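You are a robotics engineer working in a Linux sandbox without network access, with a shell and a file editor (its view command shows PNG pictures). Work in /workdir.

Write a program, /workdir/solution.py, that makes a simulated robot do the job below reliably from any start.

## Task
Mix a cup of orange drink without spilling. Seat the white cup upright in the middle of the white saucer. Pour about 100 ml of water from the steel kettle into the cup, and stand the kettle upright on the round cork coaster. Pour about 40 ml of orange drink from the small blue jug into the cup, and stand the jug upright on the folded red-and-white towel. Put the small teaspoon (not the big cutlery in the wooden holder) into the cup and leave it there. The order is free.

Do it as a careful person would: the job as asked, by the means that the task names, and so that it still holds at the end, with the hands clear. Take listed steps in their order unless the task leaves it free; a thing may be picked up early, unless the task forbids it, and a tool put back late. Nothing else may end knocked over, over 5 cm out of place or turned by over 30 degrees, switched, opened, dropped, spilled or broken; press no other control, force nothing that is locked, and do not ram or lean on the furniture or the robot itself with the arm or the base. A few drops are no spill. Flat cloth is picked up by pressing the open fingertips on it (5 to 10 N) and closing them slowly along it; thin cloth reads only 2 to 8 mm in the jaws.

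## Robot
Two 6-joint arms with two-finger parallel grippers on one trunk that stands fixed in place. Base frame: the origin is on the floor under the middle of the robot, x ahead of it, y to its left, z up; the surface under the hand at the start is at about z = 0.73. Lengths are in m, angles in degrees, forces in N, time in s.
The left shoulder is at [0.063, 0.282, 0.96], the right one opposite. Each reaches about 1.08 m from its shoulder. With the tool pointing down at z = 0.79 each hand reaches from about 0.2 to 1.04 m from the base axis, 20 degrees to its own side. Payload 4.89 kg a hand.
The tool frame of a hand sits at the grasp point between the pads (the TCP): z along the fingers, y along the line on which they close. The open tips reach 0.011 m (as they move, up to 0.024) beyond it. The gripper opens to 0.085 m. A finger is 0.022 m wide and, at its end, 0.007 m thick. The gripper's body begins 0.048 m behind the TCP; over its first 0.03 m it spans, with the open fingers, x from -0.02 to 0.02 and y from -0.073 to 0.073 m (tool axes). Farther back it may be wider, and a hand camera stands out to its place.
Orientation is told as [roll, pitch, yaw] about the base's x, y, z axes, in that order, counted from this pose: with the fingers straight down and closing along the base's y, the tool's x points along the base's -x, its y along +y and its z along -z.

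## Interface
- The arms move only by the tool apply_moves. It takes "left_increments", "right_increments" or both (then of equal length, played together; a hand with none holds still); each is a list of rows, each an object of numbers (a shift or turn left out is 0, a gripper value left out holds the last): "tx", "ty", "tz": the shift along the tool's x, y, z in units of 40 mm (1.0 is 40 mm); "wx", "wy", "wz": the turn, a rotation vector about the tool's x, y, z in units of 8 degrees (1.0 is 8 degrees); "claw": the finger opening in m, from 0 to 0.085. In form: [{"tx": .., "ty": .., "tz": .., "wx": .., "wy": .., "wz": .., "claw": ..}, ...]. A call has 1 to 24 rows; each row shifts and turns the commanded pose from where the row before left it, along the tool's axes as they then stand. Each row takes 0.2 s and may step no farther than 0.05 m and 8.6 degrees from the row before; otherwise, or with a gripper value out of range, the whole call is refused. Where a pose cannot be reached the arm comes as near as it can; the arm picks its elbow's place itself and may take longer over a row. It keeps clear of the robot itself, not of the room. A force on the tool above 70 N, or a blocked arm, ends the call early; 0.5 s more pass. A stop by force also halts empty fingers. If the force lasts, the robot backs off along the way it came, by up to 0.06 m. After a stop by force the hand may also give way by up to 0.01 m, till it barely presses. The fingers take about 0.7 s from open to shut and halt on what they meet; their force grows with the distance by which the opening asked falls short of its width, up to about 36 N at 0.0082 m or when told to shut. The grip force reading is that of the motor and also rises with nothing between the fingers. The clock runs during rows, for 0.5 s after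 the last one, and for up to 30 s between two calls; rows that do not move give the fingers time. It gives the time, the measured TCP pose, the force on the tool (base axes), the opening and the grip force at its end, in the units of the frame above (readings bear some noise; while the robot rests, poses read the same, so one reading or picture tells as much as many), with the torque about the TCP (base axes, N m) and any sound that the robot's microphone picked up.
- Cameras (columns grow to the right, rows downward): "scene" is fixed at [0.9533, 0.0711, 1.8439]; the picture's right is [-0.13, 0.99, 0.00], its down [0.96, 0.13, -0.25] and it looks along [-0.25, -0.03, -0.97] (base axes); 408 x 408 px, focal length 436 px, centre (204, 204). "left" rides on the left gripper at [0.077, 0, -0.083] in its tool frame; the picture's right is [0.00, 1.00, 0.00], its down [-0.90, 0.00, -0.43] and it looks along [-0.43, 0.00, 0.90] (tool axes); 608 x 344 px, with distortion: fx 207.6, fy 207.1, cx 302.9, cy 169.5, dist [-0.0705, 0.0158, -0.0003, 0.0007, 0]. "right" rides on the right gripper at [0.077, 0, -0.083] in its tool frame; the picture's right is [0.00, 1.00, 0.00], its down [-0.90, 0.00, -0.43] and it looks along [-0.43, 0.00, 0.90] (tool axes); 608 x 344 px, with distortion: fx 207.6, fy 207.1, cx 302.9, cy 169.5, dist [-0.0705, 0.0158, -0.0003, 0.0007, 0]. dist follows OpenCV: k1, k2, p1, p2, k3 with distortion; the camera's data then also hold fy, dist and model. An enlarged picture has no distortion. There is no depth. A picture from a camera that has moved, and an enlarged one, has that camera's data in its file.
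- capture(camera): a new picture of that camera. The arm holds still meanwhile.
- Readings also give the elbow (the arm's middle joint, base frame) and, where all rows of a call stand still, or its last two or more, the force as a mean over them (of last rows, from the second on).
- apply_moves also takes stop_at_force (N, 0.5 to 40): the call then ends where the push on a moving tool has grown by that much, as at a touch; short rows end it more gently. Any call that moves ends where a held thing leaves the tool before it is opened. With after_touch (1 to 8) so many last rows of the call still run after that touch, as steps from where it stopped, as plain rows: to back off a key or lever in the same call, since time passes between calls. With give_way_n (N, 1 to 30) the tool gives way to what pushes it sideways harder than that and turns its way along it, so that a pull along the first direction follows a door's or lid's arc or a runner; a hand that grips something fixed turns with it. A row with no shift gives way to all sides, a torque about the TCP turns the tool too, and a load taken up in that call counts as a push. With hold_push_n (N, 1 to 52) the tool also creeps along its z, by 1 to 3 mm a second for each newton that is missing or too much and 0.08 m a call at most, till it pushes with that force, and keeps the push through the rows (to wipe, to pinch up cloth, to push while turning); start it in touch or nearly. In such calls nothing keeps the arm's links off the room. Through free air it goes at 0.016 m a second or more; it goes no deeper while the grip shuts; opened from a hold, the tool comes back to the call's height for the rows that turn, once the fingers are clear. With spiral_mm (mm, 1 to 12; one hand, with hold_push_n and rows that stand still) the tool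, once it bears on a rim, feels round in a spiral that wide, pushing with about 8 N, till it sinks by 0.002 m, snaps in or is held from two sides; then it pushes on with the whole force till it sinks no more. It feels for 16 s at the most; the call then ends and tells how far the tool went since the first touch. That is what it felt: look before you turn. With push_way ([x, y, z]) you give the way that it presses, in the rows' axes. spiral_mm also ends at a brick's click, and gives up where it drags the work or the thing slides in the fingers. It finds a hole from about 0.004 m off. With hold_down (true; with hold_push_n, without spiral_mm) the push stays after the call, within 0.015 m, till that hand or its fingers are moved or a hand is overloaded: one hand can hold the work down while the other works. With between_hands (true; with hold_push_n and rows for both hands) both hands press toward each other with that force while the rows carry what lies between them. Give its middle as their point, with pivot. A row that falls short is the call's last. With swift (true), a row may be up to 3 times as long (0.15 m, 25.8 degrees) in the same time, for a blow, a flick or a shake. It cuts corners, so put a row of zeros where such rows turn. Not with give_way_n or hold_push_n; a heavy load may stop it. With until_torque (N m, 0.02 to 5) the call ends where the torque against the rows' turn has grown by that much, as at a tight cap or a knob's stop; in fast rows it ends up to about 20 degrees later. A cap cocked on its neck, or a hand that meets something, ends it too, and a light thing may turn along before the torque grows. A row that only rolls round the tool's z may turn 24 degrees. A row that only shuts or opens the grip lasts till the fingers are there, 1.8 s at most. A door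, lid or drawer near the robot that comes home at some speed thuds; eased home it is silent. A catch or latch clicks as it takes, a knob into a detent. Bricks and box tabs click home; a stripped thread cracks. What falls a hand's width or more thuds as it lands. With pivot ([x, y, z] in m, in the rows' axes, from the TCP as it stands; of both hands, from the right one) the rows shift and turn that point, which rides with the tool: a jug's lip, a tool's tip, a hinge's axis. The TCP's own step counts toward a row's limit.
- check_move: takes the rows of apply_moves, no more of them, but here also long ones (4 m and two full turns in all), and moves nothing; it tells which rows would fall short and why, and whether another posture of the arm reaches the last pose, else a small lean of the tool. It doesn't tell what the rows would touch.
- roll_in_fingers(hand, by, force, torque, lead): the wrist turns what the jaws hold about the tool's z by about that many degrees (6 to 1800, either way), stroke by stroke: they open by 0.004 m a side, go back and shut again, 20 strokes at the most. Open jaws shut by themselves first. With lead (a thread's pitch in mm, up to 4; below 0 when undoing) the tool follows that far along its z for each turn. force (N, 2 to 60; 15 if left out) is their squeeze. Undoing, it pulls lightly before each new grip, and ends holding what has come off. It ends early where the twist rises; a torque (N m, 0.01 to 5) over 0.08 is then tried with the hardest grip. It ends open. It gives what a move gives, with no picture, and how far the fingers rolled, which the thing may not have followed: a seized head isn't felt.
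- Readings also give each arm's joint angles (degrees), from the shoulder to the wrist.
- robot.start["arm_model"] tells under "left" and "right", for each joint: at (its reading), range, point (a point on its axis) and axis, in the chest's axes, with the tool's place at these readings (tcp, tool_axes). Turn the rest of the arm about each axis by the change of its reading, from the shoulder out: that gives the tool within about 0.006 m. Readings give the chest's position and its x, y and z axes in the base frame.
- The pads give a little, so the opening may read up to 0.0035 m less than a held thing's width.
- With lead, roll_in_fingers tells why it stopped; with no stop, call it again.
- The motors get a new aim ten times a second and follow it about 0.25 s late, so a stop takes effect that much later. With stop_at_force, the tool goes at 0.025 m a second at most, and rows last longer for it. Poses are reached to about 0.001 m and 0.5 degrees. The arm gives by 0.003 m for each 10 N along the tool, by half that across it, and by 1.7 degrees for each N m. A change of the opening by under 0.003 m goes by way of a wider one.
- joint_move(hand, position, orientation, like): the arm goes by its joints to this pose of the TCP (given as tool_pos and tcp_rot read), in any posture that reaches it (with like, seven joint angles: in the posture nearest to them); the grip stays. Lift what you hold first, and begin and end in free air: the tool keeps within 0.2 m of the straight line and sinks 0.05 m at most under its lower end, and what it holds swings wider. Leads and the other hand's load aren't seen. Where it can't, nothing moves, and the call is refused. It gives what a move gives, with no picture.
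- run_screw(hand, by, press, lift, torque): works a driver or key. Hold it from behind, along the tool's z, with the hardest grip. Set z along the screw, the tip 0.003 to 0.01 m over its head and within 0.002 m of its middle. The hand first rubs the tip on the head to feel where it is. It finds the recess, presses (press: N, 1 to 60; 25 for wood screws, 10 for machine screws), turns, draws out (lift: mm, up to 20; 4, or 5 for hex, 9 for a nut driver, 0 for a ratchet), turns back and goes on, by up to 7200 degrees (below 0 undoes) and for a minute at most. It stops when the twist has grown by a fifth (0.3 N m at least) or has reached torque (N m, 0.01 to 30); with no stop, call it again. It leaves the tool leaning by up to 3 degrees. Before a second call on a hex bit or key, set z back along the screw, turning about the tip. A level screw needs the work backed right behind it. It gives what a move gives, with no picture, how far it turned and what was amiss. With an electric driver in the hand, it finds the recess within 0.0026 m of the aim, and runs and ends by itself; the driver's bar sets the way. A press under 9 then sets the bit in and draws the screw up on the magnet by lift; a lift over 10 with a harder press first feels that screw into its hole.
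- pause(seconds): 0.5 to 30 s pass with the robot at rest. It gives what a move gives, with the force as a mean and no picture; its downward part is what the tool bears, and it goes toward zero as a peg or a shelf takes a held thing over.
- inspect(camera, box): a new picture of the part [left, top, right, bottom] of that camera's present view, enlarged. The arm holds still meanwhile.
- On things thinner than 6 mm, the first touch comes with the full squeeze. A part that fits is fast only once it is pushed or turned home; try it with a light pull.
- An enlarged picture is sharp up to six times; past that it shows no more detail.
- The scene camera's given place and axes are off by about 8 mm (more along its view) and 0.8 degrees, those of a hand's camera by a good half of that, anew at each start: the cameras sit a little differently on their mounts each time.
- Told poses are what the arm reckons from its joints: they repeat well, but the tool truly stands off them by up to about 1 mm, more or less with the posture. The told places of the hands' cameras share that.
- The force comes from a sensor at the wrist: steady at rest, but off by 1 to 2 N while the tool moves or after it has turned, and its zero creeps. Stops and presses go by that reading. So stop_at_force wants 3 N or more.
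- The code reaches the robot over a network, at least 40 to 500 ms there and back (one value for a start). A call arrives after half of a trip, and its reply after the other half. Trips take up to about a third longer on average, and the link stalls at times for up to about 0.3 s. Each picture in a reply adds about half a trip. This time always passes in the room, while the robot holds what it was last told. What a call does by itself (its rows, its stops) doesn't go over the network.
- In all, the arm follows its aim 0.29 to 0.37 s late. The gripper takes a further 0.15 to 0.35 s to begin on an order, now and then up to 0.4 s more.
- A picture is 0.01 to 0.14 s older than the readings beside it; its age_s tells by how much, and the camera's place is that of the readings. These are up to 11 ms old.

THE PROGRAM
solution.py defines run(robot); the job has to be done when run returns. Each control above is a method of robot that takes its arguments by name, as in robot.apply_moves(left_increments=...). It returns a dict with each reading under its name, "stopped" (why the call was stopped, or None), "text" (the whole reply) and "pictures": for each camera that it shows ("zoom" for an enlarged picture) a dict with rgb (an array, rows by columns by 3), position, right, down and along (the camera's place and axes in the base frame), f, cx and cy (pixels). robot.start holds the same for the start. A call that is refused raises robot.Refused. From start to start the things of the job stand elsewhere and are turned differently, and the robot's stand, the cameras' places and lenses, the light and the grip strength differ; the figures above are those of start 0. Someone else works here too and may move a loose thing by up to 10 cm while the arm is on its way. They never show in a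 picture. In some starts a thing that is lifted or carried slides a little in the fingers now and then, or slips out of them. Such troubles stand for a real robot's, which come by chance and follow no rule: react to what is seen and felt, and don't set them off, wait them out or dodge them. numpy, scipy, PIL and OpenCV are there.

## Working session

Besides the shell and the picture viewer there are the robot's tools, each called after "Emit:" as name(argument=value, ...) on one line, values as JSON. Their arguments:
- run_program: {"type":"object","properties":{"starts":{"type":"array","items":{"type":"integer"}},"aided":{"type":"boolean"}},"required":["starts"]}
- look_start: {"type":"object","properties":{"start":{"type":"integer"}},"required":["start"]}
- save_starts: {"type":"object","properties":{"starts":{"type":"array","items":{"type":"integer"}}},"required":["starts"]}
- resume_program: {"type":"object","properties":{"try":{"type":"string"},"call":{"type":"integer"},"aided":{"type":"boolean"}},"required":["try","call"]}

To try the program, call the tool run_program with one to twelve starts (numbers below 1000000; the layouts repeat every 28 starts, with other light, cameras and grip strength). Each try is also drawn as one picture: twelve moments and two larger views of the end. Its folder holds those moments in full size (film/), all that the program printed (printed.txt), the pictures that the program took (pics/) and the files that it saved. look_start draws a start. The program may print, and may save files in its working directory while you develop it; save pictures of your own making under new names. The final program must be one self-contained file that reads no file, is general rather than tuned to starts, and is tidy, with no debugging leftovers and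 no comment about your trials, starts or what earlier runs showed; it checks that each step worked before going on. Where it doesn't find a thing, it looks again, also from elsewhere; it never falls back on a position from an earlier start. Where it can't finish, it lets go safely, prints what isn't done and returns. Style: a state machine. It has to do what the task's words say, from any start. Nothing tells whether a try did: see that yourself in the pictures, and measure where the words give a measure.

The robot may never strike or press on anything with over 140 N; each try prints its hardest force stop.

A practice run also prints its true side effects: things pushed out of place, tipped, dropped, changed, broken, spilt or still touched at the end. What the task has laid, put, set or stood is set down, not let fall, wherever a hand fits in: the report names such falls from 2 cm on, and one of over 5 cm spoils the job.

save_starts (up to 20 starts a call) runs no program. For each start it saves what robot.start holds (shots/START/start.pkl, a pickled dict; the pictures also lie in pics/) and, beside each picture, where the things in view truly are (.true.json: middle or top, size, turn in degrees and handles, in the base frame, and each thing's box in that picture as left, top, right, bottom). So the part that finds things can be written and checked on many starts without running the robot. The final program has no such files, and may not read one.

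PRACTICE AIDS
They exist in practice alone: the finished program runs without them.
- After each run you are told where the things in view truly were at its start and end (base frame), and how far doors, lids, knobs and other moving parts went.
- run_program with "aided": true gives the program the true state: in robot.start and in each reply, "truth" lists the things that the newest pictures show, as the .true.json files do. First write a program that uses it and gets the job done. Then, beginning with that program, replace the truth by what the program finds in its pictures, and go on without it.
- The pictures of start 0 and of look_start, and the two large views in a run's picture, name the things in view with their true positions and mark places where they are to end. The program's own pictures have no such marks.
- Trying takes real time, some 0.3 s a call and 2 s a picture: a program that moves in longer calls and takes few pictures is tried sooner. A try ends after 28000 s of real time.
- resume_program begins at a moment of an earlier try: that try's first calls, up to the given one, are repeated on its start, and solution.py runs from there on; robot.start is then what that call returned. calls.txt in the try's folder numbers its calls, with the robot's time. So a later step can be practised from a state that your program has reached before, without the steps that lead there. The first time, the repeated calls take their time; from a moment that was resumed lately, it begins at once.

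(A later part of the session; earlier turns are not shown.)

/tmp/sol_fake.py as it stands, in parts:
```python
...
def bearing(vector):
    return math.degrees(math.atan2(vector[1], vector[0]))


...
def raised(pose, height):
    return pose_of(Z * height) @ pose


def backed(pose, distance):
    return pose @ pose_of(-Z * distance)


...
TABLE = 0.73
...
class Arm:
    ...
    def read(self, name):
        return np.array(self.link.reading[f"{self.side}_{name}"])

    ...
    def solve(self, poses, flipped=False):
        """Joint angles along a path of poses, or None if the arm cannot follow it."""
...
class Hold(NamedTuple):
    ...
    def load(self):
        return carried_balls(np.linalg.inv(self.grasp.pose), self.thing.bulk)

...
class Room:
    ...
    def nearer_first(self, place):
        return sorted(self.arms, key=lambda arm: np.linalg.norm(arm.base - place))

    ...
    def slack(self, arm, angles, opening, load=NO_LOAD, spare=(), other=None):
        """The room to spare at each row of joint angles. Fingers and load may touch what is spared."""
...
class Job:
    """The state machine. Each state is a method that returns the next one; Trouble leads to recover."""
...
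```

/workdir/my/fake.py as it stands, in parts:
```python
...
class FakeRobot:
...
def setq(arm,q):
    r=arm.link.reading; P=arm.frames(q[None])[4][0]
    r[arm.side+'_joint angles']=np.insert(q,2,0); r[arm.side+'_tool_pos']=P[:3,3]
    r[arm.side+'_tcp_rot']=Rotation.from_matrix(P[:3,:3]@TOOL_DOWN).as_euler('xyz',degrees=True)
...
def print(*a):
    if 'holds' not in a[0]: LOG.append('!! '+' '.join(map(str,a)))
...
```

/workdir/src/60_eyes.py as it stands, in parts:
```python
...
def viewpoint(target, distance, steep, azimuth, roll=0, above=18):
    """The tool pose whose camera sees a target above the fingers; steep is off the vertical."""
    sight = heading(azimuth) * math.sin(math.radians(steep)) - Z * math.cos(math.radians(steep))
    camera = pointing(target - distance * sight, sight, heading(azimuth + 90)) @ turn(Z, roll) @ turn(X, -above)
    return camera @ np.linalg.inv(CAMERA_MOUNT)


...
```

```bash
cd /workdir; cat src/90_job.py; cat my/dev.py my/build.sh my/ed.py my/lg.sh my/all.sh
```

```text
# ---------------------------------------------------------------- the job

ATTEMPTS = 5


class Job:
    """The state machine. Each state is a method that returns the next one; Trouble leads to recover."""

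    def __init__(self, robot):
        self.cup, self.jug, self.kettle = Cup(Saucer()), Jug(Towel()), Kettle(Coaster())
        self.spoon, self.holder = Spoon(), Holder()
        self.link = Link(robot)
        self.room = Room([Arm(self.link, "left"), Arm(self.link, "right")],
                         [self.cup, self.jug, self.kettle, self.spoon, self.holder,
                          self.cup.support, self.jug.support, self.kettle.support])
        self.eyes = Eyes(self.link, self.room)
        self.planner = Planner(self.room, self.cup)
        self.hands = Hands(self.link, self.room, self.eyes, self.planner)
        self.steps = {      # state: (what it does, the step that it needs)
            self.calibrate: ("calibrate the cameras", None),
            self.seat_cup: ("seat the cup on the saucer", self.calibrate),
            self.pour_drink: ("pour the orange drink", self.seat_cup),
            self.park_jug: ("stand the jug on the towel", self.calibrate),
            self.pour_water: ("pour the water", self.pour_drink),
            self.park_kettle: ("stand the kettle on the coaster", self.calibrate),
            self.add_spoon: ("put the teaspoon into the cup", self.seat_cup)}
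        self.done = set()
        self.attempts = Counter()
        self.drink = 0.0

    def run(self):
        state = self.survey
        while state:
            try:
                state = state()
            except Trouble as trouble:
                print(f"{state.__name__}: {trouble}")
                self.attempts[state] += 1
                state = self.recover if self.attempts[self.recover] < ATTEMPTS else self.give_up
        for step, (words, _) in self.steps.items():
            if step not in self.done:
                print(f"Not done: {words}")

    # States that steer

    def survey(self):
        covered = [thing for step, thing in ((self.park_kettle, self.kettle.support), (self.add_spoon, self.spoon))
                   if step in self.done]
        missing = self.eyes.survey([thing for thing in self.room.things if thing not in covered])
        unknown = [thing.name for thing in missing if thing.pose is None and thing is not self.holder]
        if unknown:
            raise Trouble("not found: " + ", ".join(unknown))
        self.room.floor = TABLE
        return self.choose

    def choose(self):
        for step, (_, needs) in self.steps.items():
            if step not in self.done and needs in (None, *self.done) and self.attempts[step] < ATTEMPTS:
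                return step
        return self.verify if self.attempts[self.verify] < ATTEMPTS else self.finish

    def verify(self):
        """Look once more whether each thing still stands where it was put."""
        for step, thing in ((self.seat_cup, self.cup), (self.park_kettle, self.kettle), (self.park_jug, self.jug)):
            if step in self.done and not self.stands(thing):
                self.done.remove(step)
                raise Trouble(f"the {thing.name} is off the {thing.support.name}")
        return self.finish

    def recover(self):
        """Free the hands, then look at the table anew."""
        if self.hands.engaged:
            arm = self.hands.engaged.arm
            if arm.hold:
                arm.grip(0)
                self.hands.put_down(arm)
            else:
                self.hands.let_go()
        self.room.all_home()
        return self.survey if self.attempts[self.survey] < ATTEMPTS else None

    def give_up(self):
        """Set down what is held, right where it is, and let go of it once it stands."""
        with suppress(Trouble):
            if self.hands.engaged:
                arm, thing, _ = self.hands.engaged
                if not arm.hold or self.hands.lower(arm, raised(thing.pose, TABLE - thing.place[2]), beyond=0.03):
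                    self.hands.let_go()
        return None

    def finish(self):
        self.room.all_home()
        return None

    # States that do the steps

    def calibrate(self):
        for arm in self.room.arms:
            self.eyes.calibrate(arm, self.cup.support)
        self.done.add(self.calibrate)
        return self.choose

    def seat_cup(self):
        self.stand(self.cup)
        self.done.add(self.seat_cup)
        return self.choose

    def pour_drink(self):
        self.eyes.locate(self.jug)
        arm = self.take(self.jug, self.planner.pouring_holds)
        self.drink = self.hands.pour(arm, DRINK_ML)
        print(f"The cup holds {self.drink:.0f} ml of drink.")
        if self.drink < 0.8 * DRINK_ML:
            raise Trouble("too little drink came out")
        self.done.add(self.pour_drink)
        return self.choose

    def park_jug(self):
        self.stand(self.jug)
        self.done.add(self.park_jug)
        return self.choose

    def pour_water(self):
        self.eyes.locate(self.kettle)
        arm = self.take(self.kettle, self.planner.pouring_holds)
        water = self.hands.pour(arm, self.drink + WATER_ML) - self.drink
        print(f"The cup holds {water:.0f} ml of water.")
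        if water < 0.85 * WATER_ML:
            raise Trouble("too little water came out")
        self.done.add(self.pour_water)
        return self.choose

    def park_kettle(self):
        self.stand(self.kettle)
        self.done.add(self.park_kettle)
        return self.choose

    def add_spoon(self):
        before = self.eyes.locate(self.cup)
        self.eyes.locate(self.spoon)
        arm = self.take(self.spoon, self.planner.spoon_holds)
        way, rest = first(self.planner.spoon_ways(arm.hold, self.spoon.pose), "no way into the cup")
        self.hands.carry(arm, way)
        self.hands.lower(arm, rest, beyond=0)
        self.hands.let_go()
        if not handle_shows(before, self.eyes.locate(self.cup), self.cup.pose):
            raise Trouble("the teaspoon is not seen in the cup")
        self.done.add(self.add_spoon)
        return self.choose

    # What the steps share

    def stands(self, thing):
        """Look whether a thing stands in the middle of its support."""
        self.eyes.spot(thing.support, self.eyes.locate(thing))
        return flat_distance(thing.pose, thing.support.pose) < thing.leeway

    def stand(self, thing):
        """Stand a thing on its support, and see that it stands there."""
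        for _ in range(4):
            if thing.held:
                arm = self.hands.engaged.arm
                if exists(self.planner.ways_onto(arm.hold, thing.pose)):
                    self.hands.set_on_support(arm)
                else:
                    self.hands.put_down(arm, lambda pose: self.planner.placeable(thing, pose))
            if self.stands(thing):
                return
            self.take(thing, self.planner.placing_holds)
        raise Trouble(f"the {thing.name} does not get onto the {thing.support.name}")

    def take(self, thing, holds):
        """Take a thing by the best of these holds; if none reaches it, first turn it on the spot."""
        for _ in range(5):
            for hold in holds(thing):
                return self.hands.take(hold)
            spin = first(self.planner.useful_spins(thing, holds), f"no hold reaches the {thing.name}")
            pinch, angle = first(self.planner.turns(thing, spin), f"no pinch can turn the {thing.name}")
            arm = self.hands.take(pinch)
            arm.follow(on_the_spot(thing.pose, angle) @ arm.hold.grasp.pose, SLOW)
            self.hands.let_go()
            self.eyes.locate(thing)
        raise Trouble(f"the {thing.name} does not turn")


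def run(robot):
    Job(robot).run()


# ---- development wrapper
import builtins, pickle, time as _time, traceback
_log = open("log.txt", "w", buffering=1); _S = dict(n=0, truth={}, link=None, views=[], job=None)
np.set_printoptions(precision=3, suppress=True, linewidth=200)
def log(*a): builtins.print(f"{_S['link'].time if _S['link'] else 0:6.1f} #{_S['n']}", *a, file=_log)
def print(*a): builtins.print(*a); log("PRINT", *a)
_TN = {'cup': ('cup', (0.015, 0, 0.032)), 'saucer': ('saucer', (0, 0, 0.005)), 'coaster': ('coaster', (0, 0, 0.003)), 'towel': ('folded tea towel', (0, 0, 0.008)),
       'jug': ('milk jug', (0.0198, 0, 0.05)), 'kettle': ('electric kettle', (0.0365, 0, 0.1015)), 'teaspoon': ('teaspoon', (0, 0, 0.007))}
def _true(th):
    tr = _S['truth']
    if th.name not in _TN or _TN[th.name][0] not in tr: return None
    n, o = _TN[th.name]; t = tr[n]; c = np.array(t.get('centre', t.get('top')))
    R = turn(Z, t['yaw']) @ turn(Y, -t.get('tilt', 0) * (-1 if th.name == 'teaspoon' else 1))
    if th.name == 'kettle' and 'kettle lid' in tr and t.get('tilt', 0) > 0:
        y = unit(np.array(tr['kettle lid']['axis'])); x = np.array(t['handles'][0]) - c; x = unit(x - y * (x @ y)); x = turn(y, 7.3)[:3, :3] @ x
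        R = pose_of((0, 0, 0), np.column_stack([x, y, np.cross(x, y)]))
    return pose_of(c) @ R @ pose_of(-np.array(o))
def _err(th):
    P = _true(th)
    if th.pose is None: return f"{th.name} none"
    s = f"{th.name} {th.place} y{wrap(yaw_of(th.pose)):.0f} t{tilt_of(th.pose):.1f}"
    if P is None: return s
    p = th.lip if hasattr(th, 'lip') and th.held else np.zeros(3)
    s += f" err{((carried(th.pose, p) - carried(P, p)) * 1000).round().astype(int)}"
    if len(th.yaws) > 20: s += f" dy{wrap(yaw_of(th.pose) - yaw_of(P)):.1f} true_t{tilt_of(P):.1f}"
    return s
_call = Link.call
def call(self, control, **a):
    if _time.time() - _S['t0'] > _S.get('limit', 5000): raise RuntimeError('real time limit')
    _S['link'] = self; _S['n'] += 1; r = _call(self, control, **a)
    for t in r.get('truth') or []: _S['truth'][t['name']] = t
    if r.get('stopped'): log('STOP', r['stopped'], [r[s + '_ft_force'] for s in ('left', 'right')])
    if r.get('sound'): log('SOUND', r['sound'])
    return r
Link.call = call
def _wrap(cls, name, after=None, before=None):
    f = getattr(cls, name)
    def g(self, *a, **k):
        if before: log(name, before(self, *a, **k))
        r = f(self, *a, **k)
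        if after: log(name, after(self, r, *a, **k))
        return r
    g.__name__ = name; setattr(cls, name, g)
_snap = Eyes.snap
def snap(self, arm, target, half):
    v = _snap(self, arm, target, half); _S['fits'] = 0
    _S['views'].append(dict(n=_S['n'], side=arm.side, mount=self.mount_errors[arm.side], wood=self.wood[arm.side], hidden=np.packbits(v.hidden), target=target,
                            poses={t.name: (t.pose, t.held) for t in self.room.things}, true={t.name: _true(t) for t in self.room.things},
                            grasps={a.side: a.hold.grasp.pose for a in self.room.arms if a.hold}, tools={a.side: a.pose for a in self.room.arms}, time=self.link.time))
    return v
Eyes.snap = snap
_fit, _rim, _search = fit, fit_rim, search
def fit(*a, **k): r = _fit(*a, **k); _S['share'] = round(r[2], 2); _S['fits'] = _S.get('fits', 0) + 1; return r
def fit_rim(*a, **k): r = _rim(*a, **k); _S['share'] = f"rim{r[1]:.2f}"; return r
def search(*a, **k): r = _search(*a, **k); _S['score'] = round(r[0], 2); return r
_wrap(Eyes, 'survey', lambda s, r, th: f"wall {s.room.wall:.3f} missing {[t.name for t in r]}\n    " + '\n    '.join(_err(t) for t in th))
_wrap(Eyes, 'calibrate', lambda s, r, arm, sa: f"{arm.side} {_S['share']} {s.mount_errors[arm.side][:3, 3] * 1000} {_err(sa)}")
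_wrap(Eyes, 'spot', lambda s, r, th, v: f"{r} {_S['score']} {_S['share']} {_err(th)}")
_wrap(Eyes, 'glance', lambda s, r, th, arm: f"{r} {_S['share']} {_err(th)}")
_wrap(Eyes, 'track', lambda s, r, arm, *a: f"{r} {_S['share']} k{_S.pop('fits', 0)} {_err(arm.hold.thing)} w{arm.opening} Fz{arm.read('ft_force')[2]}")
_wrap(Hands, 'put_down', before=lambda s, *a: '')
_wrap(Hands, 'let_go', before=lambda s: _err(s.engaged.thing))
_wrap(Planner, 'best_pour', lambda s, r, h: f"worth {r.worth:.2f} az {r.azimuth} len {len(r.way)} top {r.way[:, 2, 3].max():.3f}")
def _weigh(link, arm, what):
    r = link.call('pause', seconds=1.5); log('WEIGH', what, r[arm.side + '_ft_force'], r[arm.side + '_moment'])
_grip, _letgo, _lower, _carry = Arm.grip, Hands.let_go, Hands.lower, Hands.carry
def _jug(): e = _S['job'].hands.engaged; return e is not None and e.thing.name == 'jug'
def grip(self, opening):
    if _S.get('weigh') and opening == 0 and _jug() and not self.hold: _weigh(self.link, self, 'empty hand'); _S['lift'] = True
    _grip(self, opening)
def _lh(self, arm, f=Hands.look_in_hand):
    if _S.pop('lift', False): _weigh(self.link, arm, 'lifted')
    f(self, arm)
def lower(self, arm, *a, **k):
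    if _S.get('weigh') and _jug(): _weigh(self.link, arm, 'hovering')
    return _lower(self, arm, *a, **k)
def let_go(self):
    j, arm = _jug(), self.engaged.arm; _letgo(self)
    if j and _S.get('weigh'): _weigh(self.link, arm, 'released')
Arm.grip, Hands.look_in_hand, Hands.lower, Hands.let_go = grip, _lh, lower, let_go
_S['weigh'] = True
_wrap(Eyes, 'find_rim', lambda s, r, cup, arm: f"{_S['share']} {_err(cup)}")
_wrap(Eyes, 'gauge', lambda s, r, cup, arm, k: f"{r if r is None else round(r, 1)} ml {_S['share']}")
_wrap(Hands, 'take', lambda s, r, h: f"{h.arm.side} w{h.arm.opening} F{h.arm.read('ft_force')} z{h.grasp.pose[:3, 2]} {_err(h.thing)}")
_wrap(Hands, 'lower', lambda s, r, arm, goal, *a, **k: f"touch {r} dz {(arm.hold.thing.place - goal[:3, 3]) * 1000} F{arm.read('ft_force')} w{arm.opening} {_err(arm.hold.thing)}")
_wrap(Hands, 'tip', before=lambda s, arm, az, angle, *a: f"{angle:.1f}")
_wrap(Hands, 'dose', before=lambda s, arm, az, v: f"az {az} eye {((s.room.partner(arm).pose @ CAMERA_MOUNT)[:3, 3] - s.planner.cup.place)}")
for _n in 'survey verify recover give_up finish calibrate seat_cup pour_drink park_jug pour_water park_kettle add_spoon'.split():
    _wrap(Job, _n, before=lambda s: f"======== real {_time.time() - _S['t0']:.0f}")
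def run(robot):
    _S['t0'] = _time.time()
    for t in robot.start.get('truth') or []: _S['truth'][t['name']] = t
    try:
        _S['job'] = Job(robot); _S['job'].run()
    except Exception:
        log(traceback.format_exc()); raise
    finally:
        pickle.dump(_S['views'], open('views.pkl', 'wb'))
cd /workdir; if [ "$1" = final ]; then cat src/*.py > solution.py; else cat src/*.py my/dev.py $1 > solution.py; fi; python -c "import ast;ast.parse(open('solution.py').read())"; wc -l solution.py
def sub(f,a,b,cnt=1):
    f=_f(f); s=open(f).read(); assert a in s,(f,a); open(f,'w').write(s.replace(a,b,cnt))
def cut(f,a,b,new):
    f=_f(f); s=open(f).read(); i=s.index(a); j=s.index(b,i) if b else len(s); open(f,'w').write(s[:i]+new+s[j:])
def add(f,new): open(_f(f),'a').write(new)
def _f(f):
    import glob
    return glob.glob(f'/workdir/src/{f}_*.py')[0] if isinstance(f,int) else '/workdir/'+f
# usage: lg.sh run from to  (call numbers)
awk -v a=$2 -v b=$3 '{ if (match($0,/#[0-9]+/)) n=substr($0,RSTART+1,RLENGTH-1)+0; if (n>=a && n<=b) print }' runs/$1/log.txt | sed 's/the force on the tool changed by as much as was asked.*\[\[/touch [[/' | cut -c1-${4:-170}
export OMP_NUM_THREADS=1 OPENBLAS_NUM_THREADS=1
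(timeout 560 python my/fake.py $(seq 0 13) > /tmp/a.txt 2>&1 & timeout 560 python my/fake.py $(seq 14 27) > /tmp/b.txt 2>&1; wait); cat /tmp/a.txt /tmp/b.txt | cut -c1-330
```

```bash
cd /workdir; sed -n 196,224p src/20_things.py; ls runs | tail -20; ls runs/020_start18; cat my/v.py; cat my/fake.py
```

```text
    def pinches(self):
        """Across the top of the handle, clear of the switch, the most upright first."""
        options = []
        for lean, roll, side in itertools.product((0, 20, -15, 40, -30, 60), (0, 12, -12, 24, -24, 36, -36), (1, -1)):
            axes = turn(Y, lean) @ turn(X, roll) @ pointing((0, 0, 0), -Z, side * X)
            for cost, bar in ((0, (0.134, 0, 0.173) if lean >= 0 else (0.125, 0, 0.178)), (20, (0.092, 0, 0.187))):
                grasp = Grasp(backed(pose_of(bar) @ axes, 0.004), OPEN, 0.07)
                options.append((cost + abs(roll) + abs(lean) / 3, grasp))
        return [grasp for _, grasp in sorted(options, key=lambda option: option[0])]

    def gives(self, grasp, before, after):
        """On a hook it sags as its weight pries the fingers apart."""
        return grasp.swing(-1450 * grasp.hook * (max(after, 0.0285) - max(before, 0.0285)))


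class Spoon(Thing):
    """Its x runs toward the bowl."""
    name, material, level, press, widths = "teaspoon", "steel", 0.008, 3.0, (0.002, 0.014)
    parts = [lathe((7, 2), (14.5, 11)) * [1.6, 1, 1] + X * 0.047] + tube(
        (-70, 2, 8.5, 2), (-45, 4, 8, 2), (15, 13, 4.5, 2), (25, 12, 5, 2))
    columns = [(0.047, 0.024, 0.014), (0.01, 0.014, 0.014), (-0.02, 0.014, 0.01), (-0.055, 0.016, 0.006)]
    bulk = balls([(0.055, 0, 0.008), (0.035, 0, 0.008), (0, 0, 0.01)], 0.014)
    tip = np.array([0.07, 0, 0.009])
    stride, pace, slips = 1.0, CAREFUL, []

    def grasps(self):
        """From above, near the end of the handle."""
        return [Grasp(pointing((x, 0, 0.025 + 0.008 * abs(lean)), -Z - lean * X, side * X), 0.028, 0.08)
                for x, lean in ((-0.042, 0), (-0.034, 0), (-0.046, -0.25), (-0.029, 0.25)) for side in (1, -1)]
017_start4
017_start5
017_start6
018_start10
018_start15
018_start22
018_start4
019_start5
020_start11
020_start13
020_start14
020_start16
020_start18
020_start19
020_start21
020_start23
020_start3
020_start7
020_start8
020_start9
calls.txt
film
film.png
log.txt
pics
printed.txt
solution.py
views.pkl
import sys,pickle,glob,time
for f in ('10_head','20_things','30_sight'): exec(open(f'/workdir/src/{f}.py').read())
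cup,saucer,coaster,towel,jug,kettle,spoon=Cup(),Saucer(),Coaster(),Towel(),Jug(),Kettle(),Spoon()
TN={'cup':('cup',0.015),'saucer':('saucer',0),'coaster':('coaster',0),'towel':('folded tea towel',0),'jug':('milk jug',0.0198),'kettle':('electric kettle',0.0365),'teaspoon':('teaspoon',0)}
def true_pose(tr,th):
    n,o=TN[th.name]; t=tr[n]; c=np.array(t.get('centre',t.get('top')))-o*heading(t['yaw']); c[2]=TABLE
    return standing(c,t['yaw'])
def draw(view,th,pose,im=None,col=(0,255,0),k=2):
    if im is None: im=cv2.resize(np.clip(view.colour*140,0,255).astype(np.uint8),None,fx=k,fy=k,interpolation=cv2.INTER_CUBIC)
    pts,_=outline(view,th.parts,pose)
    for p in view.project(carried(pose,pts)): cv2.circle(im,tuple(((p+0.5)*k-0.5).round().astype(int).tolist()),1,col,-1)
    return im
def crop(view,im,point,half,k=2,size=400):
    p=(view.project(point)+0.5)*k; h=half*view.scale(point)*k; s=size/(2*h)
    return cv2.warpAffine(im,np.array([[s,0,size/2-s*p[0]],[0,s,size/2-s*p[1]]]),(size,size))
def sheet(ims,cols,out='/workdir/my/m.png'):
    ims=list(ims)
    while len(ims)%cols: ims.append(ims[0]*0)
    cv2.imwrite(out,np.vstack([np.hstack(ims[i:i+cols]) for i in range(0,len(ims),cols)])[...,::-1])
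def calib(d,side,keys=None):
    wood=wood_colour([v['pic'] for n,v in d['views'].items() if n.startswith('survey_'+side)][0])
    vs=[View(v['pic'],np.eye(4),wood) for n,v in d['views'].items() if n.startswith('cal_'+side)]
    P=true_pose(d['truth'],saucer)
    p,m,s=fit(saucer,vs,P,(0.02,0.02,0,0,0,0),ON_MOUNT,spans=(0.015,0.008,0.004,0.002))
    return wood,m,p,s,len(vs)
np.set_printoptions(precision=2,suppress=True,linewidth=150)
def rectify(view,pose,e1,e2,r1,r2,res=0.00025,grid=0.01,origin=(0,0,0),gain=140,gamma=1.0):
    a=np.arange(r1[0],r1[1],res); b=np.arange(r2[1],r2[0],-res); A,B=np.meshgrid(a,b)
    P=carried(pose,(np.array(origin)+A[...,None]*e1+B[...,None]*e2).reshape(-1,3)).reshape(*A.shape,3)
    im=np.clip(cv2.remap(view.colour,view.project(P).astype(np.float32),None,cv2.INTER_LINEAR)**gamma*gain,0,255).astype(np.uint8); ov=im.copy()
    for g in np.arange(math.ceil(r1[0]/grid),r1[1]/grid):
        x=int(round((g*grid-r1[0])/res)); cv2.line(ov,(x,0),(x,len(b)),(0,255,0),1); cv2.putText(im,str(int(g*grid*1000)),(x+2,12),0,0.35,(255,255,0),1)
    for g in np.arange(math.ceil(r2[0]/grid),r2[1]/grid):
        y=int(round((r2[1]-g*grid)/res)); cv2.line(ov,(0,y),(len(a),y),(0,255,0),1); cv2.putText(im,str(int(g*grid*1000)),(2,y-2),0,0.35,(255,255,0),1)
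    return cv2.addWeighted(im,0.75,ov,0.25,0)
def hcat(ims):
    H=max(i.shape[0] for i in ims); return np.hstack([np.pad(i,((0,H-i.shape[0]),(0,0),(0,0))) for i in ims])
def vcat(ims):
    W=max(i.shape[1] for i in ims); return np.vstack([np.pad(i,((0,0),(0,W-i.shape[1]),(0,0))) for i in ims])
def save(im,out='/workdir/my/m.png'): cv2.imwrite(out,im[...,::-1])
def load(f):
    d=pickle.load(open(f,'rb')); C={s:calib(d,s) for s in ('left','right')}
    return d,{n:View(v['pic'],C[v['side']][1],C[v['side']][0]) for n,v in d['views'].items()}
import json,os
class Run:
    def __init__(s,d):
        s.d=d if d.startswith('runs') else 'runs/'+d; s.meta=pickle.load(open(s.d+'/views.pkl','rb')); s.files=sorted(glob.glob(s.d+'/pics/*zoom*.png'))
        s.idx={m['n']:i for i,m in enumerate(s.meta)}
    def pic(s,n):
        f=s.files[s.idx[n]]; p=json.load(open(f[:-4]+'.json')); p['rgb']=cv2.imread(f)[...,::-1]; return p
    def view(s,n):
        m=s.meta[s.idx[n]]; v=View(s.pic(n),m['mount'],m['wood']); v.hidden=np.unpackbits(m['hidden'])[:v.hidden.size].reshape(v.hidden.shape); v.m=m; return v
"""Offline kinematic dry run of the job with true poses."""
import sys,pickle,glob,time,json,os
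src=''.join(open(f).read() for f in sorted(glob.glob('/workdir/src/*.py')))
open('/tmp/sol_fake.py','w').write(src)
exec(compile(src,'/tmp/sol_fake.py','exec'))
TN={'cup':('cup',0.015),'saucer':('saucer',0),'coaster':('coaster',0),'towel':('folded tea towel',0),'jug':('milk jug',0.0198),'kettle':('electric kettle',0.0365),'teaspoon':('teaspoon',0)}
def layout(n):
    tr={}
    for f in glob.glob(f'/workdir/shots/{n}/pics/*.true.json'):
        for t in json.load(open(f))['things']: tr[t['name']]=t
    out={}
    for k,(nm,o) in TN.items():
        if nm not in tr: return None
        t=tr[nm]; c=np.array(t.get('centre',t.get('top')))-o*heading(t['yaw']); c[2]=TABLE; out[k]=standing(c,t['yaw'])
    return out
class FakeRobot:
    Refused=KeyError
    def __init__(s,n): s.start=pickle.load(open(f'/workdir/shots/{n}/start.pkl','rb'))
    def pause(s,**k): return {}
def setq(arm,q):
    r=arm.link.reading; P=arm.frames(q[None])[4][0]
    r[arm.side+'_joint angles']=np.insert(q,2,0); r[arm.side+'_tool_pos']=P[:3,3]
    r[arm.side+'_tcp_rot']=Rotation.from_matrix(P[:3,:3]@TOOL_DOWN).as_euler('xyz',degrees=True)
LOG=[]; W={}; time.sleep=lambda s:None
import random
SLIP=float(os.environ.get('SLIP',0)); ERR=float(os.environ.get('ERR',0))
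def follow(arm,path,pace=FAST,touch=None):
    lim=arm.limits.copy(); arm.limits=lim+[-3,3]
    q=arm.solve(path,arm.flipped); arm.limits=lim
    if q is None:
        import traceback; raise Trouble('FAKE unreachable '+'>'.join(f.name for f in traceback.extract_stack()[-5:-1]))
    d,a=apart(path[:-1],path[1:]); arm.link.reading['time_s']+=0.2*np.maximum(d/(min(pace[0],0.005) if touch else pace[0]),a/pace[1]).sum()+1.3
    hit=False
    if touch and arm.hold and pace is CREEP and not isinstance(arm.hold.thing,Spoon): q=arm.solve(raised(path[-1],0.014)[None],arm.flipped); hit=True
    setq(arm,q[-1]); W['calls']+=1
    if arm.hold:
        _,th,g=arm.hold; th.pose=arm.pose@np.linalg.inv(g.pose); r=arm.link.reading; k=arm.side+'_grip_width'
        if g.hook and not hit:
            r[k]=0.0285+0.5*(r[k]-0.0285)+0.5*W['sag']/1450*np.clip((55-tilt_of(th.pose))/35,0,1)
            if W['err'] is not None: th.pose=th.pose@turn_about(g.pose[:3,3],Z,W['err'][0])@turn_about(g.pose[:3,3],X,W['err'][1]); W['err']=None
        if th.name=='jug' and not hit and random.random()<SLIP and r[k]>0.063: r[k]-=random.choice((0.002,0.004,0.006)); LOG.append(f'slip{r[k]*1000:.0f}')
        th.pose=th.pose@th.gives(g,arm.held_width,arm.opening); arm.keep(arm.hold)
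        W['true'][th.name]=th.pose
        if hasattr(th,'lip'): W['tilt'][th.name]=max(W['tilt'].get(th.name,0),tilt_of(th.pose))
    return hit
def grip(arm,o):
    e=W['job'].hands.engaged
    if o>0: arm.link.reading[arm.side+'_grip_width']=o
    elif not arm.hold:
        arm.link.reading[arm.side+'_grip_width']={'jug':0.0717,'kettle':0.0285}.get(e.thing.name,0.006)
        W['err']=(random.choice((-1,1))*ERR,random.choice((-1,1))*ERR/2); W['sag']=random.uniform(6,20)
_lg=Hands.let_go
def lg(s):
    th=s.engaged.thing
    if th.name!='teaspoon': W['true'][th.name]=standing(th.place,yaw_of(th.pose))
    _lg(s)
Hands.let_go=lg
_pd=Hands.put_down
def pd(s,*a): LOG.append('PUTDOWN'); _pd(s,*a)
Hands.put_down=pd
def switch(arm): setq(arm,arm.solve((arm.home if arm.flipped else arm.flipped_home)[None],not arm.flipped)[0])
Arm.follow,Arm.grip,Arm.switch_wrist=follow,grip,switch
def snap(s,arm,t,h): W['pics']+=1; s.link.reading['time_s']+=0.8
Eyes.snap=snap
Eyes.match=lambda s,th,v,lo,hi:(W['true'][th.name],1.0)
far_edge=lambda v: W['wall']
def fit(th,v,p,*a,**k): return W['true'][th.name],np.eye(4),1.0
def handle_shows(a,b,p): return True
def fit_rim(v,p,s): return W['true']['cup'],1.0
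def liquid_volume(v,p,l): return max(0,W['tilt'].get('jug',0)-58)*4.5+max(0,W['tilt'].get('kettle',0)-64)*25
_take=Hands.take
def take(s,h):
    g=h.grasp.pose; LOG.append(f"{h.thing.name} {h.arm.side[0]}"+(f" y{wrap(yaw_of(h.thing.pose)):.0f} "+','.join(f'{v*10:.0f}' for v in g[:3,2]) if h.thing.name in('kettle','jug') else '')); return _take(s,h)
Hands.take=take
_dose=Hands.dose
def dose(s,arm,az,v):
    w=s.room.partner(arm); e=(w.pose@CAMERA_MOUNT)[:3,3]-s.planner.cup.place
    LOG.append(f"az{wrap(az):.0f} eye{wrap(bearing(e)-az):.0f}/{math.degrees(math.acos(unit(e)[2])):.0f}/{e[2]:.2f}"); return _dose(s,arm,az,v)
Hands.dose=dose
_lp=Planner.landing_post
def lp(s,h,w):
    p=_lp(s,h,w)
    if p[0]<=0: LOG.append('NOPOST')
    return p
Planner.landing_post=lp
import builtins
def print(*a):
    if 'holds' not in a[0]: LOG.append('!! '+' '.join(map(str,a)))
def dry(n,true=None,wall=None):
    true=dict(true or layout(n)); wall=wall or WALLS[n%28][0]
    true.setdefault('cutlery holder',standing((wall-0.055,WALLS[n%28][1],TABLE),0))
    random.seed(n); LOG.clear(); W.update(true=true,tilt={},pics=0,calls=0,wall=wall)
    W['job']=j=Job(FakeRobot(n)); t=time.time(); j.run()
    return f"{n}: cpu {time.time()-t:.0f} sim {j.link.time:.0f} pics {W['pics']} calls {W['calls']} | "+'; '.join(f'{k}'+(f' x{len(list(g))}' if k[0]=='!' else '') for k,g in itertools.groupby(l for l in LOG if 'Not done' not in l))+(' FAIL' if any('Not done' in l for l in LOG) else '')
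WALLS=pickle.load(open('/workdir/my/walls.pkl','rb')) if os.path.exists('/workdir/my/walls.pkl') else None
if __name__=='__main__':
    for n in map(int,sys.argv[1:]): builtins.print(dry(n),flush=True)
```

```bash
cd /workdir; bash my/lg.sh 020_start13 0 130 200 | cut -c1-200 | head -90
```

```text
   0.0 #0 survey ======== real 0
  57.6 #22 survey wall 1.085 missing []
    cup [ 0.699 -0.028  0.73 ] y-10 t0.0 err[1 4 0] dy-0.3 true_t0.0
    jug [ 0.551 -0.069  0.73 ] y168 t0.0 err[-8 -7  0] dy0.9 true_t0.0
    kettle [ 0.925 -0.186  0.73 ] y-96 t0.0 err[-6 -7  1] dy-0.9 true_t0.0
    teaspoon [0.429 0.05  0.73 ] y9 t0.0 err[-9 -9  0] dy1.4 true_t0.0
    cutlery holder [1.043 0.15  0.73 ] y-2 t0.0
    saucer [0.851 0.166 0.73 ] y-5 t0.0 err[3 2 0]
    towel [ 0.49  -0.276  0.73 ] y64 t0.0 err[-6 10  0]
    coaster [ 0.672 -0.306  0.73 ] y-0 t0.0 err[-10  -7   0]
  57.6 #22 calibrate ======== real 195
 107.9 #31 calibrate left 1.0 [-1.806  1.575 -3.379] saucer [0.848 0.164 0.73 ] y-4 t0.0 err[ 0  0 -6]
 132.7 #41 calibrate right 1.0 [3.247 3.413 2.137] saucer [0.847 0.161 0.73 ] y-5 t0.0 err[-1 -3 -6]
 132.7 #41 seat_cup ======== real 296
 136.4 #43 spot True 0.97 1.0 cup [ 0.697 -0.034  0.73 ] y-11 t0.0 err[-1 -2  0] dy-0.5 true_t0.0
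 136.4 #43 spot False 0.02 0.86 saucer [0.847 0.161 0.73 ] y-5 t0.0 err[-1 -3 -6]
 142.9 #46 glance True rim0.81 cup [ 0.699 -0.034  0.73 ] y-11 t0.0 err[ 0 -2  0] dy-0.5 true_t0.0
 148.8 #48 take right w0.0059 F[-0.6  0.  -0.2] z[-0.06  -0.103 -0.993] cup [ 0.699 -0.034  0.73 ] y-11 t0.0 err[-1 -3  0] dy-1.5 true_t0.0
 151.9 #50 track True 0.62 k1 cup [ 0.699 -0.034  0.765] y-10 t0.2 err[-1 -2  0] dy-1.4 true_t0.0 w0.0059 Fz-2.2
 155.5 #52 track True 0.59 k1 cup [ 0.719 -0.008  0.766] y9 t0.2 err[ 0 -2  0] dy-1.7 true_t1.0 w0.0059 Fz-2.6
 159.0 #54 track True 0.8 k1 cup [0.738 0.017 0.766] y29 t0.2 err[ 2 -3  0] dy-1.0 true_t0.0 w0.0059 Fz-4.3
 162.6 #56 track True 0.88 k1 cup [0.757 0.044 0.766] y49 t0.2 err[ 2 -3 -1] dy-1.2 true_t0.0 w0.0059 Fz-4.1
 166.1 #58 track True 0.82 k1 cup [0.776 0.069 0.767] y68 t0.2 err[ 2 -2  1] dy-1.7 true_t1.0 w0.0059 Fz-4.6
 169.6 #60 track True 0.7 k1 cup [0.797 0.094 0.768] y88 t0.4 err[ 2 -1  0] dy-0.9 true_t0.0 w0.0059 Fz-3.7
 173.3 #62 track True 0.31 k25 cup [0.814 0.12  0.771] y108 t1.1 err[ 1 -1  1] dy-0.7 true_t1.0 w0.0059 Fz-6.2
 179.6 #64 track True 0.62 k1 cup [0.835 0.147 0.769] y128 t0.1 err[ 0 -2  1] dy-1.1 true_t1.0 w0.0059 Fz-5.9
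 182.6 #66 track True 0.69 k1 cup [0.847 0.161 0.77 ] y139 t0.4 err[ 1 -2  1] dy-0.7 true_t2.0 w0.0059 Fz-6.5
 186.9 #68 spot True 0.65 0.91 saucer [0.849 0.164 0.73 ] y2 t0.0 err[ 1  0 -6]
 193.1 #71 track True 0.77 k1 cup [0.848 0.163 0.761] y140 t0.2 err[ 0 -2  1] dy-1.3 true_t1.0 w0.0059 Fz-5.4
 197.8 #72 STOP stopped in row 17 (right hand): touch [[0.5, 0.1, -0.1], [0.1, 0.0, -1.6]]
 197.8 #72 lower touch True dz [0.78  1.029 0.931] F[ 0.1  0.  -1.6] w0.0059 cup [0.849 0.164 0.736] y140 t0.5 err[ 0 -2  1] dy-1.3 true_t0.0
 197.8 #73 track True 0.84 k1 cup [0.849 0.164 0.736] y140 t0.5 err[ 0 -2  0] dy-1.3 true_t0.0 w0.0059 Fz-1.6
 197.8 #73 let_go cup [0.848 0.163 0.735] y139 t0.0 err[-1 -3 -1] dy-1.5 true_t0.0
 203.7 #75 PRINT seat_cup: no free way for the right arm
 203.7 #75 recover ======== real 441
 203.7 #75 PRINT recover: no free way for the right arm
 203.7 #75 recover ======== real 442
 203.7 #75 PRINT recover: no free way for the right arm
 203.7 #75 recover ======== real 442
 203.7 #75 PRINT recover: no free way for the right arm
 203.7 #75 recover ======== real 442
 203.7 #75 PRINT recover: no free way for the right arm
 203.7 #75 recover ======== real 443
 203.7 #75 PRINT recover: no free way for the right arm
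 203.7 #75 give_up ======== real 443
 203.7 #75 PRINT Not done: seat the cup on the saucer
 203.7 #75 PRINT Not done: pour the orange drink
 203.7 #75 PRINT Not done: stand the jug on the towel
 203.7 #75 PRINT Not done: pour the water
 203.7 #75 PRINT Not done: stand the kettle on the coaster
 203.7 #75 PRINT Not done: put the teaspoon into the cup
```

```bash
cd /workdir; sed -n 72,80p runs/020_start13/calls.txt | cut -c1-400; python - <<'E'
exec(open('my/fake.py').read().split("if __name__")[0])
import builtins
np.set_printoptions(precision=3,suppress=True,linewidth=200)
m=pickle.load(open('runs/020_start13/views.pkl','rb'))[-1]
j=Job(FakeRobot(13)); j.room.wall=1.085; j.room.floor=TABLE
for t in j.room.things: t.pose=m['poses'][t.name][0]
L,R=j.room.arms
setq(L,L.solve(L.home[None])[0])
for a in (L,R): a.link.reading[a.side+'_grip_width']=0.085
P=backed(m['tools']['right'],0.06); q=R.solve(P[None]); builtins.print(q,R.limits.T)
setq(R,q[0]); R.link.reading['right_grip_width']=0.035
builtins.print('slack',j.room.slack(R,q,0.035))
builtins.print(R.solve(raised(P,0.16)[None]))
goal=viewpoint(j.cup.place+Z*0.04,0.35,0,bearing(j.cup.place-R.base))
builtins.print(j.room.nearer_first(j.cup.place)[0].side)
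end=R.solve(R.home[None]); builtins.print(end)
shares=np.linspace(0,1,30)[:,None]; arch=np.sin(np.pi*shares)**0.7*[0,-1,0,-1,0,0]
for h in (0,7,14,24):
    ang=q+shares*(end-q)+h*arch
    builtins.print(h,(j.room.slack(R,ang,0.035)*1000).round(), ((ang>=R.limits[:,0]-2)&(ang<=R.limits[:,1]+2)).all(0))
E
```

```text
72 197.8 s apply_moves
73 198.2 s inspect
74 200.2 s apply_moves
75 203.7 s apply_moves
None [[-167.  -92.   14.  -63. -167. -172.]
 [ 167.  109.  161.  270.  167.  172.]]Traceback (most recent call last):
  File "<stdin>", line 11, in <module>
TypeError: 'NoneType' object is not subscriptable
```

```bash
cd /workdir; python - <<'E'
exec(open('my/fake.py').read().split("if __name__")[0])
import builtins
np.set_printoptions(precision=3,suppress=True,linewidth=200)
m=pickle.load(open('runs/020_start13/views.pkl','rb'))[-1]
j=Job(FakeRobot(13)); j.room.wall=1.085; j.room.floor=TABLE
for t in j.room.things: t.pose=m['poses'][t.name][0]
L,R=j.room.arms
R.limits=R.limits+[-8,8]
for d in (0,0.02,0.04,0.06):
    P=backed(m['tools']['right'],d); builtins.print(R.solve(P[None]))
E
```

```text
[[ 29.393  78.916  14.331  99.247  91.098 -79.665]]
[[ 29.417  77.331  14.689  98.02   91.101 -79.641]]
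[[ 29.441  76.008  14.5    96.508  91.103 -79.617]]
[[ 29.466  74.961  13.74   94.701  91.106 -79.592]]
```

```bash
cd /workdir; for s in 3 21 7 8 9 11 14 16 19; do echo == $s; awk '/add_spoon ====/{f=1} f' runs/020_start$s/log.txt | sed 's/the force on the tool changed by as much as was asked.*\[\[/touch [[/' | grep -v "spot True" | head -7 | cut -c1-190; done
```

```text
== 3
 643.8 #309 add_spoon ======== real 3104
 665.0 #317 glance True 0.7 teaspoon [0.632 0.106 0.73 ] y86 t0.0 err[ 0 -1  0] dy-0.3 true_t0.0
 672.0 #319 take left w0.0087 F[-0.2  0.4  0.3] z[-0. -0. -1.] teaspoon [0.632 0.106 0.73 ] y86 t0.0 err[0 0 0] dy-0.3 true_t3.0
 687.6 #324 STOP stopped in row 9 (left hand): the held thing left the tool; the commanded pose is now the measured one [[0.3, -0.5, -0.9], [-1.6, -2.2, 1.2]]
 687.6 #324 PRINT add_spoon: the teaspoon slipped out of the left hand
 687.6 #324 recover ======== real 3253
 687.6 #324 let_go teaspoon [0.772 0.158 0.828] y86 t45.8 err[ 1 -1 42] dy19.5 true_t47.0
== 21
 805.8 #448 add_spoon ======== real 3587
 829.5 #457 glance True 0.76 teaspoon [0.425 0.324 0.73 ] y-12 t0.0 err[0 0 0] dy0.4 true_t0.0
 835.5 #459 take left w0.0084 F[-0.1 -0.3  0.2] z[-0. -0. -1.] teaspoon [0.425 0.324 0.73 ] y-12 t0.0 err[0 0 0] dy0.4 true_t2.0
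 876.4 #476 STOP stopped in row 22 (left hand): the held thing left the tool; the commanded pose is now the measured one [[0.2, 0.0, -0.1], [0.7, -3.6, -2.3]]
 876.4 #476 PRINT add_spoon: the teaspoon slipped out of the left hand
 876.4 #476 recover ======== real 3706
 876.4 #476 let_go teaspoon [0.704 0.13  0.828] y33 t46.0 err[-8  2 44] dy-14.6 true_t44.0
== 7
 519.3 #308 add_spoon ======== real 2519
 540.6 #316 glance True 0.75 teaspoon [0.419 0.263 0.73 ] y-56 t0.0 err[0 0 0] dy1.0 true_t0.0
 546.4 #318 take left w0.009 F[ 0.3 -0.1  0.9] z[-0. -0. -1.] teaspoon [0.419 0.263 0.73 ] y-56 t0.0 err[0 0 0] dy1.0 true_t1.0
 581.5 #332 lower touch False dz [ 0.498  0.804 -0.081] F[-0.2 -0.2 -0.2] w0.0083 teaspoon [ 0.727 -0.016  0.788] y49 t46.0 err[0 0 0] dy1.9 true_t45.0
 581.5 #332 let_go teaspoon [ 0.727 -0.016  0.788] y49 t46.0 err[0 0 0] dy1.9 true_t45.0
 591.4 #336 verify ======== real 2692
 602.8 #341 spot False 0.07 0.0 coaster [ 0.706 -0.225  0.73 ] y-4 t0.0 err[1 2 0]
== 8
 600.4 #349 add_spoon ======== real 3450
 620.1 #357 glance True 0.81 teaspoon [0.494 0.296 0.73 ] y139 t0.0 err[1 0 0] dy0.1 true_t0.0
 626.8 #359 take left w0.0084 F[0.4 1.6 0.1] z[-0. -0. -1.] teaspoon [0.494 0.296 0.73 ] y139 t0.0 err[ 0 -1  0] dy1.1 true_t1.0
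 645.5 #364 lower touch False dz [-0.621  0.104 -0.472] F[1.  0.2 0.6] w0.0084 teaspoon [0.808 0.121 0.788] y139 t46.2 err[0 1 0] dy0.1 true_t46.0
 645.5 #364 let_go teaspoon [0.808 0.121 0.788] y139 t46.2 err[0 1 0] dy0.1 true_t46.0
 654.2 #368 verify ======== real 3554
 667.0 #373 spot False 0.07 0.0 coaster [ 0.694 -0.085  0.73 ] y5 t0.0 err[-2  3  0]
== 9
 952.5 #444 add_spoon ======== real 4134
 976.7 #452 glance True 0.64 teaspoon [0.526 0.138 0.73 ] y-82 t0.0 err[1 1 0] dy1.0 true_t0.0
 983.8 #454 take left w0.0088 F[-0.1 -0.6 -0.6] z[-0. -0. -1.] teaspoon [0.526 0.138 0.73 ] y-82 t0.0 err[0 1 0] dy-0.0 true_t2.0
1002.7 #459 lower touch False dz [-0.643  0.858  0.248] F[ 1.  -0.5  0.2] w0.0088 teaspoon [0.869 0.216 0.788] y-97 t45.9 err[0 0 1] dy0.2 true_t46.0
1002.7 #459 let_go teaspoon [0.869 0.216 0.788] y-97 t45.9 err[0 0 1] dy0.2 true_t46.0
1013.5 #463 verify ======== real 4222
1027.6 #468 spot False 0.04 0.0 coaster [ 0.807 -0.311  0.73 ] y-4 t0.0 err[1 0 0]
== 11
 644.9 #355 add_spoon ======== real 2970
 665.1 #363 glance True 0.72 teaspoon [0.435 0.116 0.73 ] y-136 t0.0 err[0 1 0] dy-1.4 true_t0.0
 671.0 #365 take left w0.0085 F[ 0.3 -0.5  0.4] z[-0. -0. -1.] teaspoon [0.435 0.116 0.73 ] y-136 t0.0 err[-1  0  0] dy-1.4 true_t6.0
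 688.6 #370 lower touch False dz [ 0.595  0.409 -0.589] F[-0.1 -0.5  0. ] w0.0085 teaspoon [0.871 0.168 0.788] y-137 t46.4 err[ 0  1 -1] dy-1.8 true_t47.0
 688.6 #370 let_go teaspoon [0.871 0.168 0.788] y-137 t46.4 err[ 0  1 -1] dy-1.8 true_t47.0
 697.4 #374 verify ======== real 3139
 708.7 #379 spot False 0.04 0.0 coaster [ 0.761 -0.085  0.73 ] y-3 t0.0 err[5 3 0]
== 14
 545.2 #332 add_spoon ======== real 2804
 566.6 #340 glance True 0.7 teaspoon [0.403 0.122 0.73 ] y-68 t0.0 err[ 2 -1  0] dy1.6 true_t0.0
 572.2 #342 take left w0.0083 F[-0.1  0.2  0. ] z[-0. -0. -1.] teaspoon [0.403 0.122 0.73 ] y-68 t0.0 err[ 1 -1  0] dy1.6 true_t1.0
 590.4 #347 lower touch False dz [-0.649 -0.308  0.163] F[-0.5  0.   0.4] w0.0083 teaspoon [0.787 0.273 0.788] y-69 t46.0 err[ 0  0 -1] dy1.4 true_t46.0
 590.4 #347 let_go teaspoon [0.787 0.273 0.788] y-69 t46.0 err[ 0  0 -1] dy1.4 true_t46.0
 601.1 #351 verify ======== real 2944
 611.5 #356 spot False 0.11 0.0 coaster [ 0.711 -0.294  0.73 ] y2 t0.0 err[-2  4  0]
== 16
 742.6 #332 add_spoon ======== real 3222
 763.5 #340 glance True 0.75 teaspoon [0.454 0.152 0.73 ] y147 t0.0 err[ 1 -1  0] dy0.7 true_t0.0
 770.6 #342 take left w0.0084 F[ 0.2 -0.2  0.7] z[-0. -0. -1.] teaspoon [0.454 0.152 0.73 ] y147 t0.0 err[ 1 -1  0] dy0.7 true_t1.0
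 790.1 #347 lower touch False dz [ 0.856 -1.131  0.139] F[-0.1  0.  -0.1] w0.0084 teaspoon [0.886 0.05  0.788] y146 t46.4 err[ 2 -2  0] dy1.5 true_t45.0
 790.1 #347 let_go teaspoon [0.886 0.05  0.788] y146 t46.4 err[ 2 -2  0] dy1.5 true_t45.0
 799.1 #351 verify ======== real 3364
 813.3 #356 spot False 0.14 0.0 coaster [ 0.752 -0.217  0.73 ] y-8 t0.0 err[-3 -5  0]
== 19
 637.6 #392 add_spoon ======== real 3542
 656.0 #400 glance True 0.87 teaspoon [0.477 0.142 0.73 ] y120 t0.0 err[0 1 0] dy-0.5 true_t0.0
 662.1 #402 take left w0.0084 F[-0.6  0.2 -0.1] z[-0. -0. -1.] teaspoon [0.477 0.142 0.73 ] y120 t0.0 err[0 2 0] dy0.5 true_t2.0
 679.6 #407 lower touch False dz [ 0.16  -0.128  0.036] F[-0.3  0.3 -0.6] w0.0084 teaspoon [0.786 0.047 0.788] y120 t45.9 err[ 0  1 -1] dy-0.1 true_t45.0
 679.6 #407 let_go teaspoon [0.786 0.047 0.788] y120 t45.9 err[ 0  1 -1] dy-0.1 true_t45.0
 688.1 #411 verify ======== real 3638
 701.2 #416 spot False 0.15 0.0 coaster [ 0.773 -0.234  0.73 ] y8 t0.0 err[1 1 0]
```

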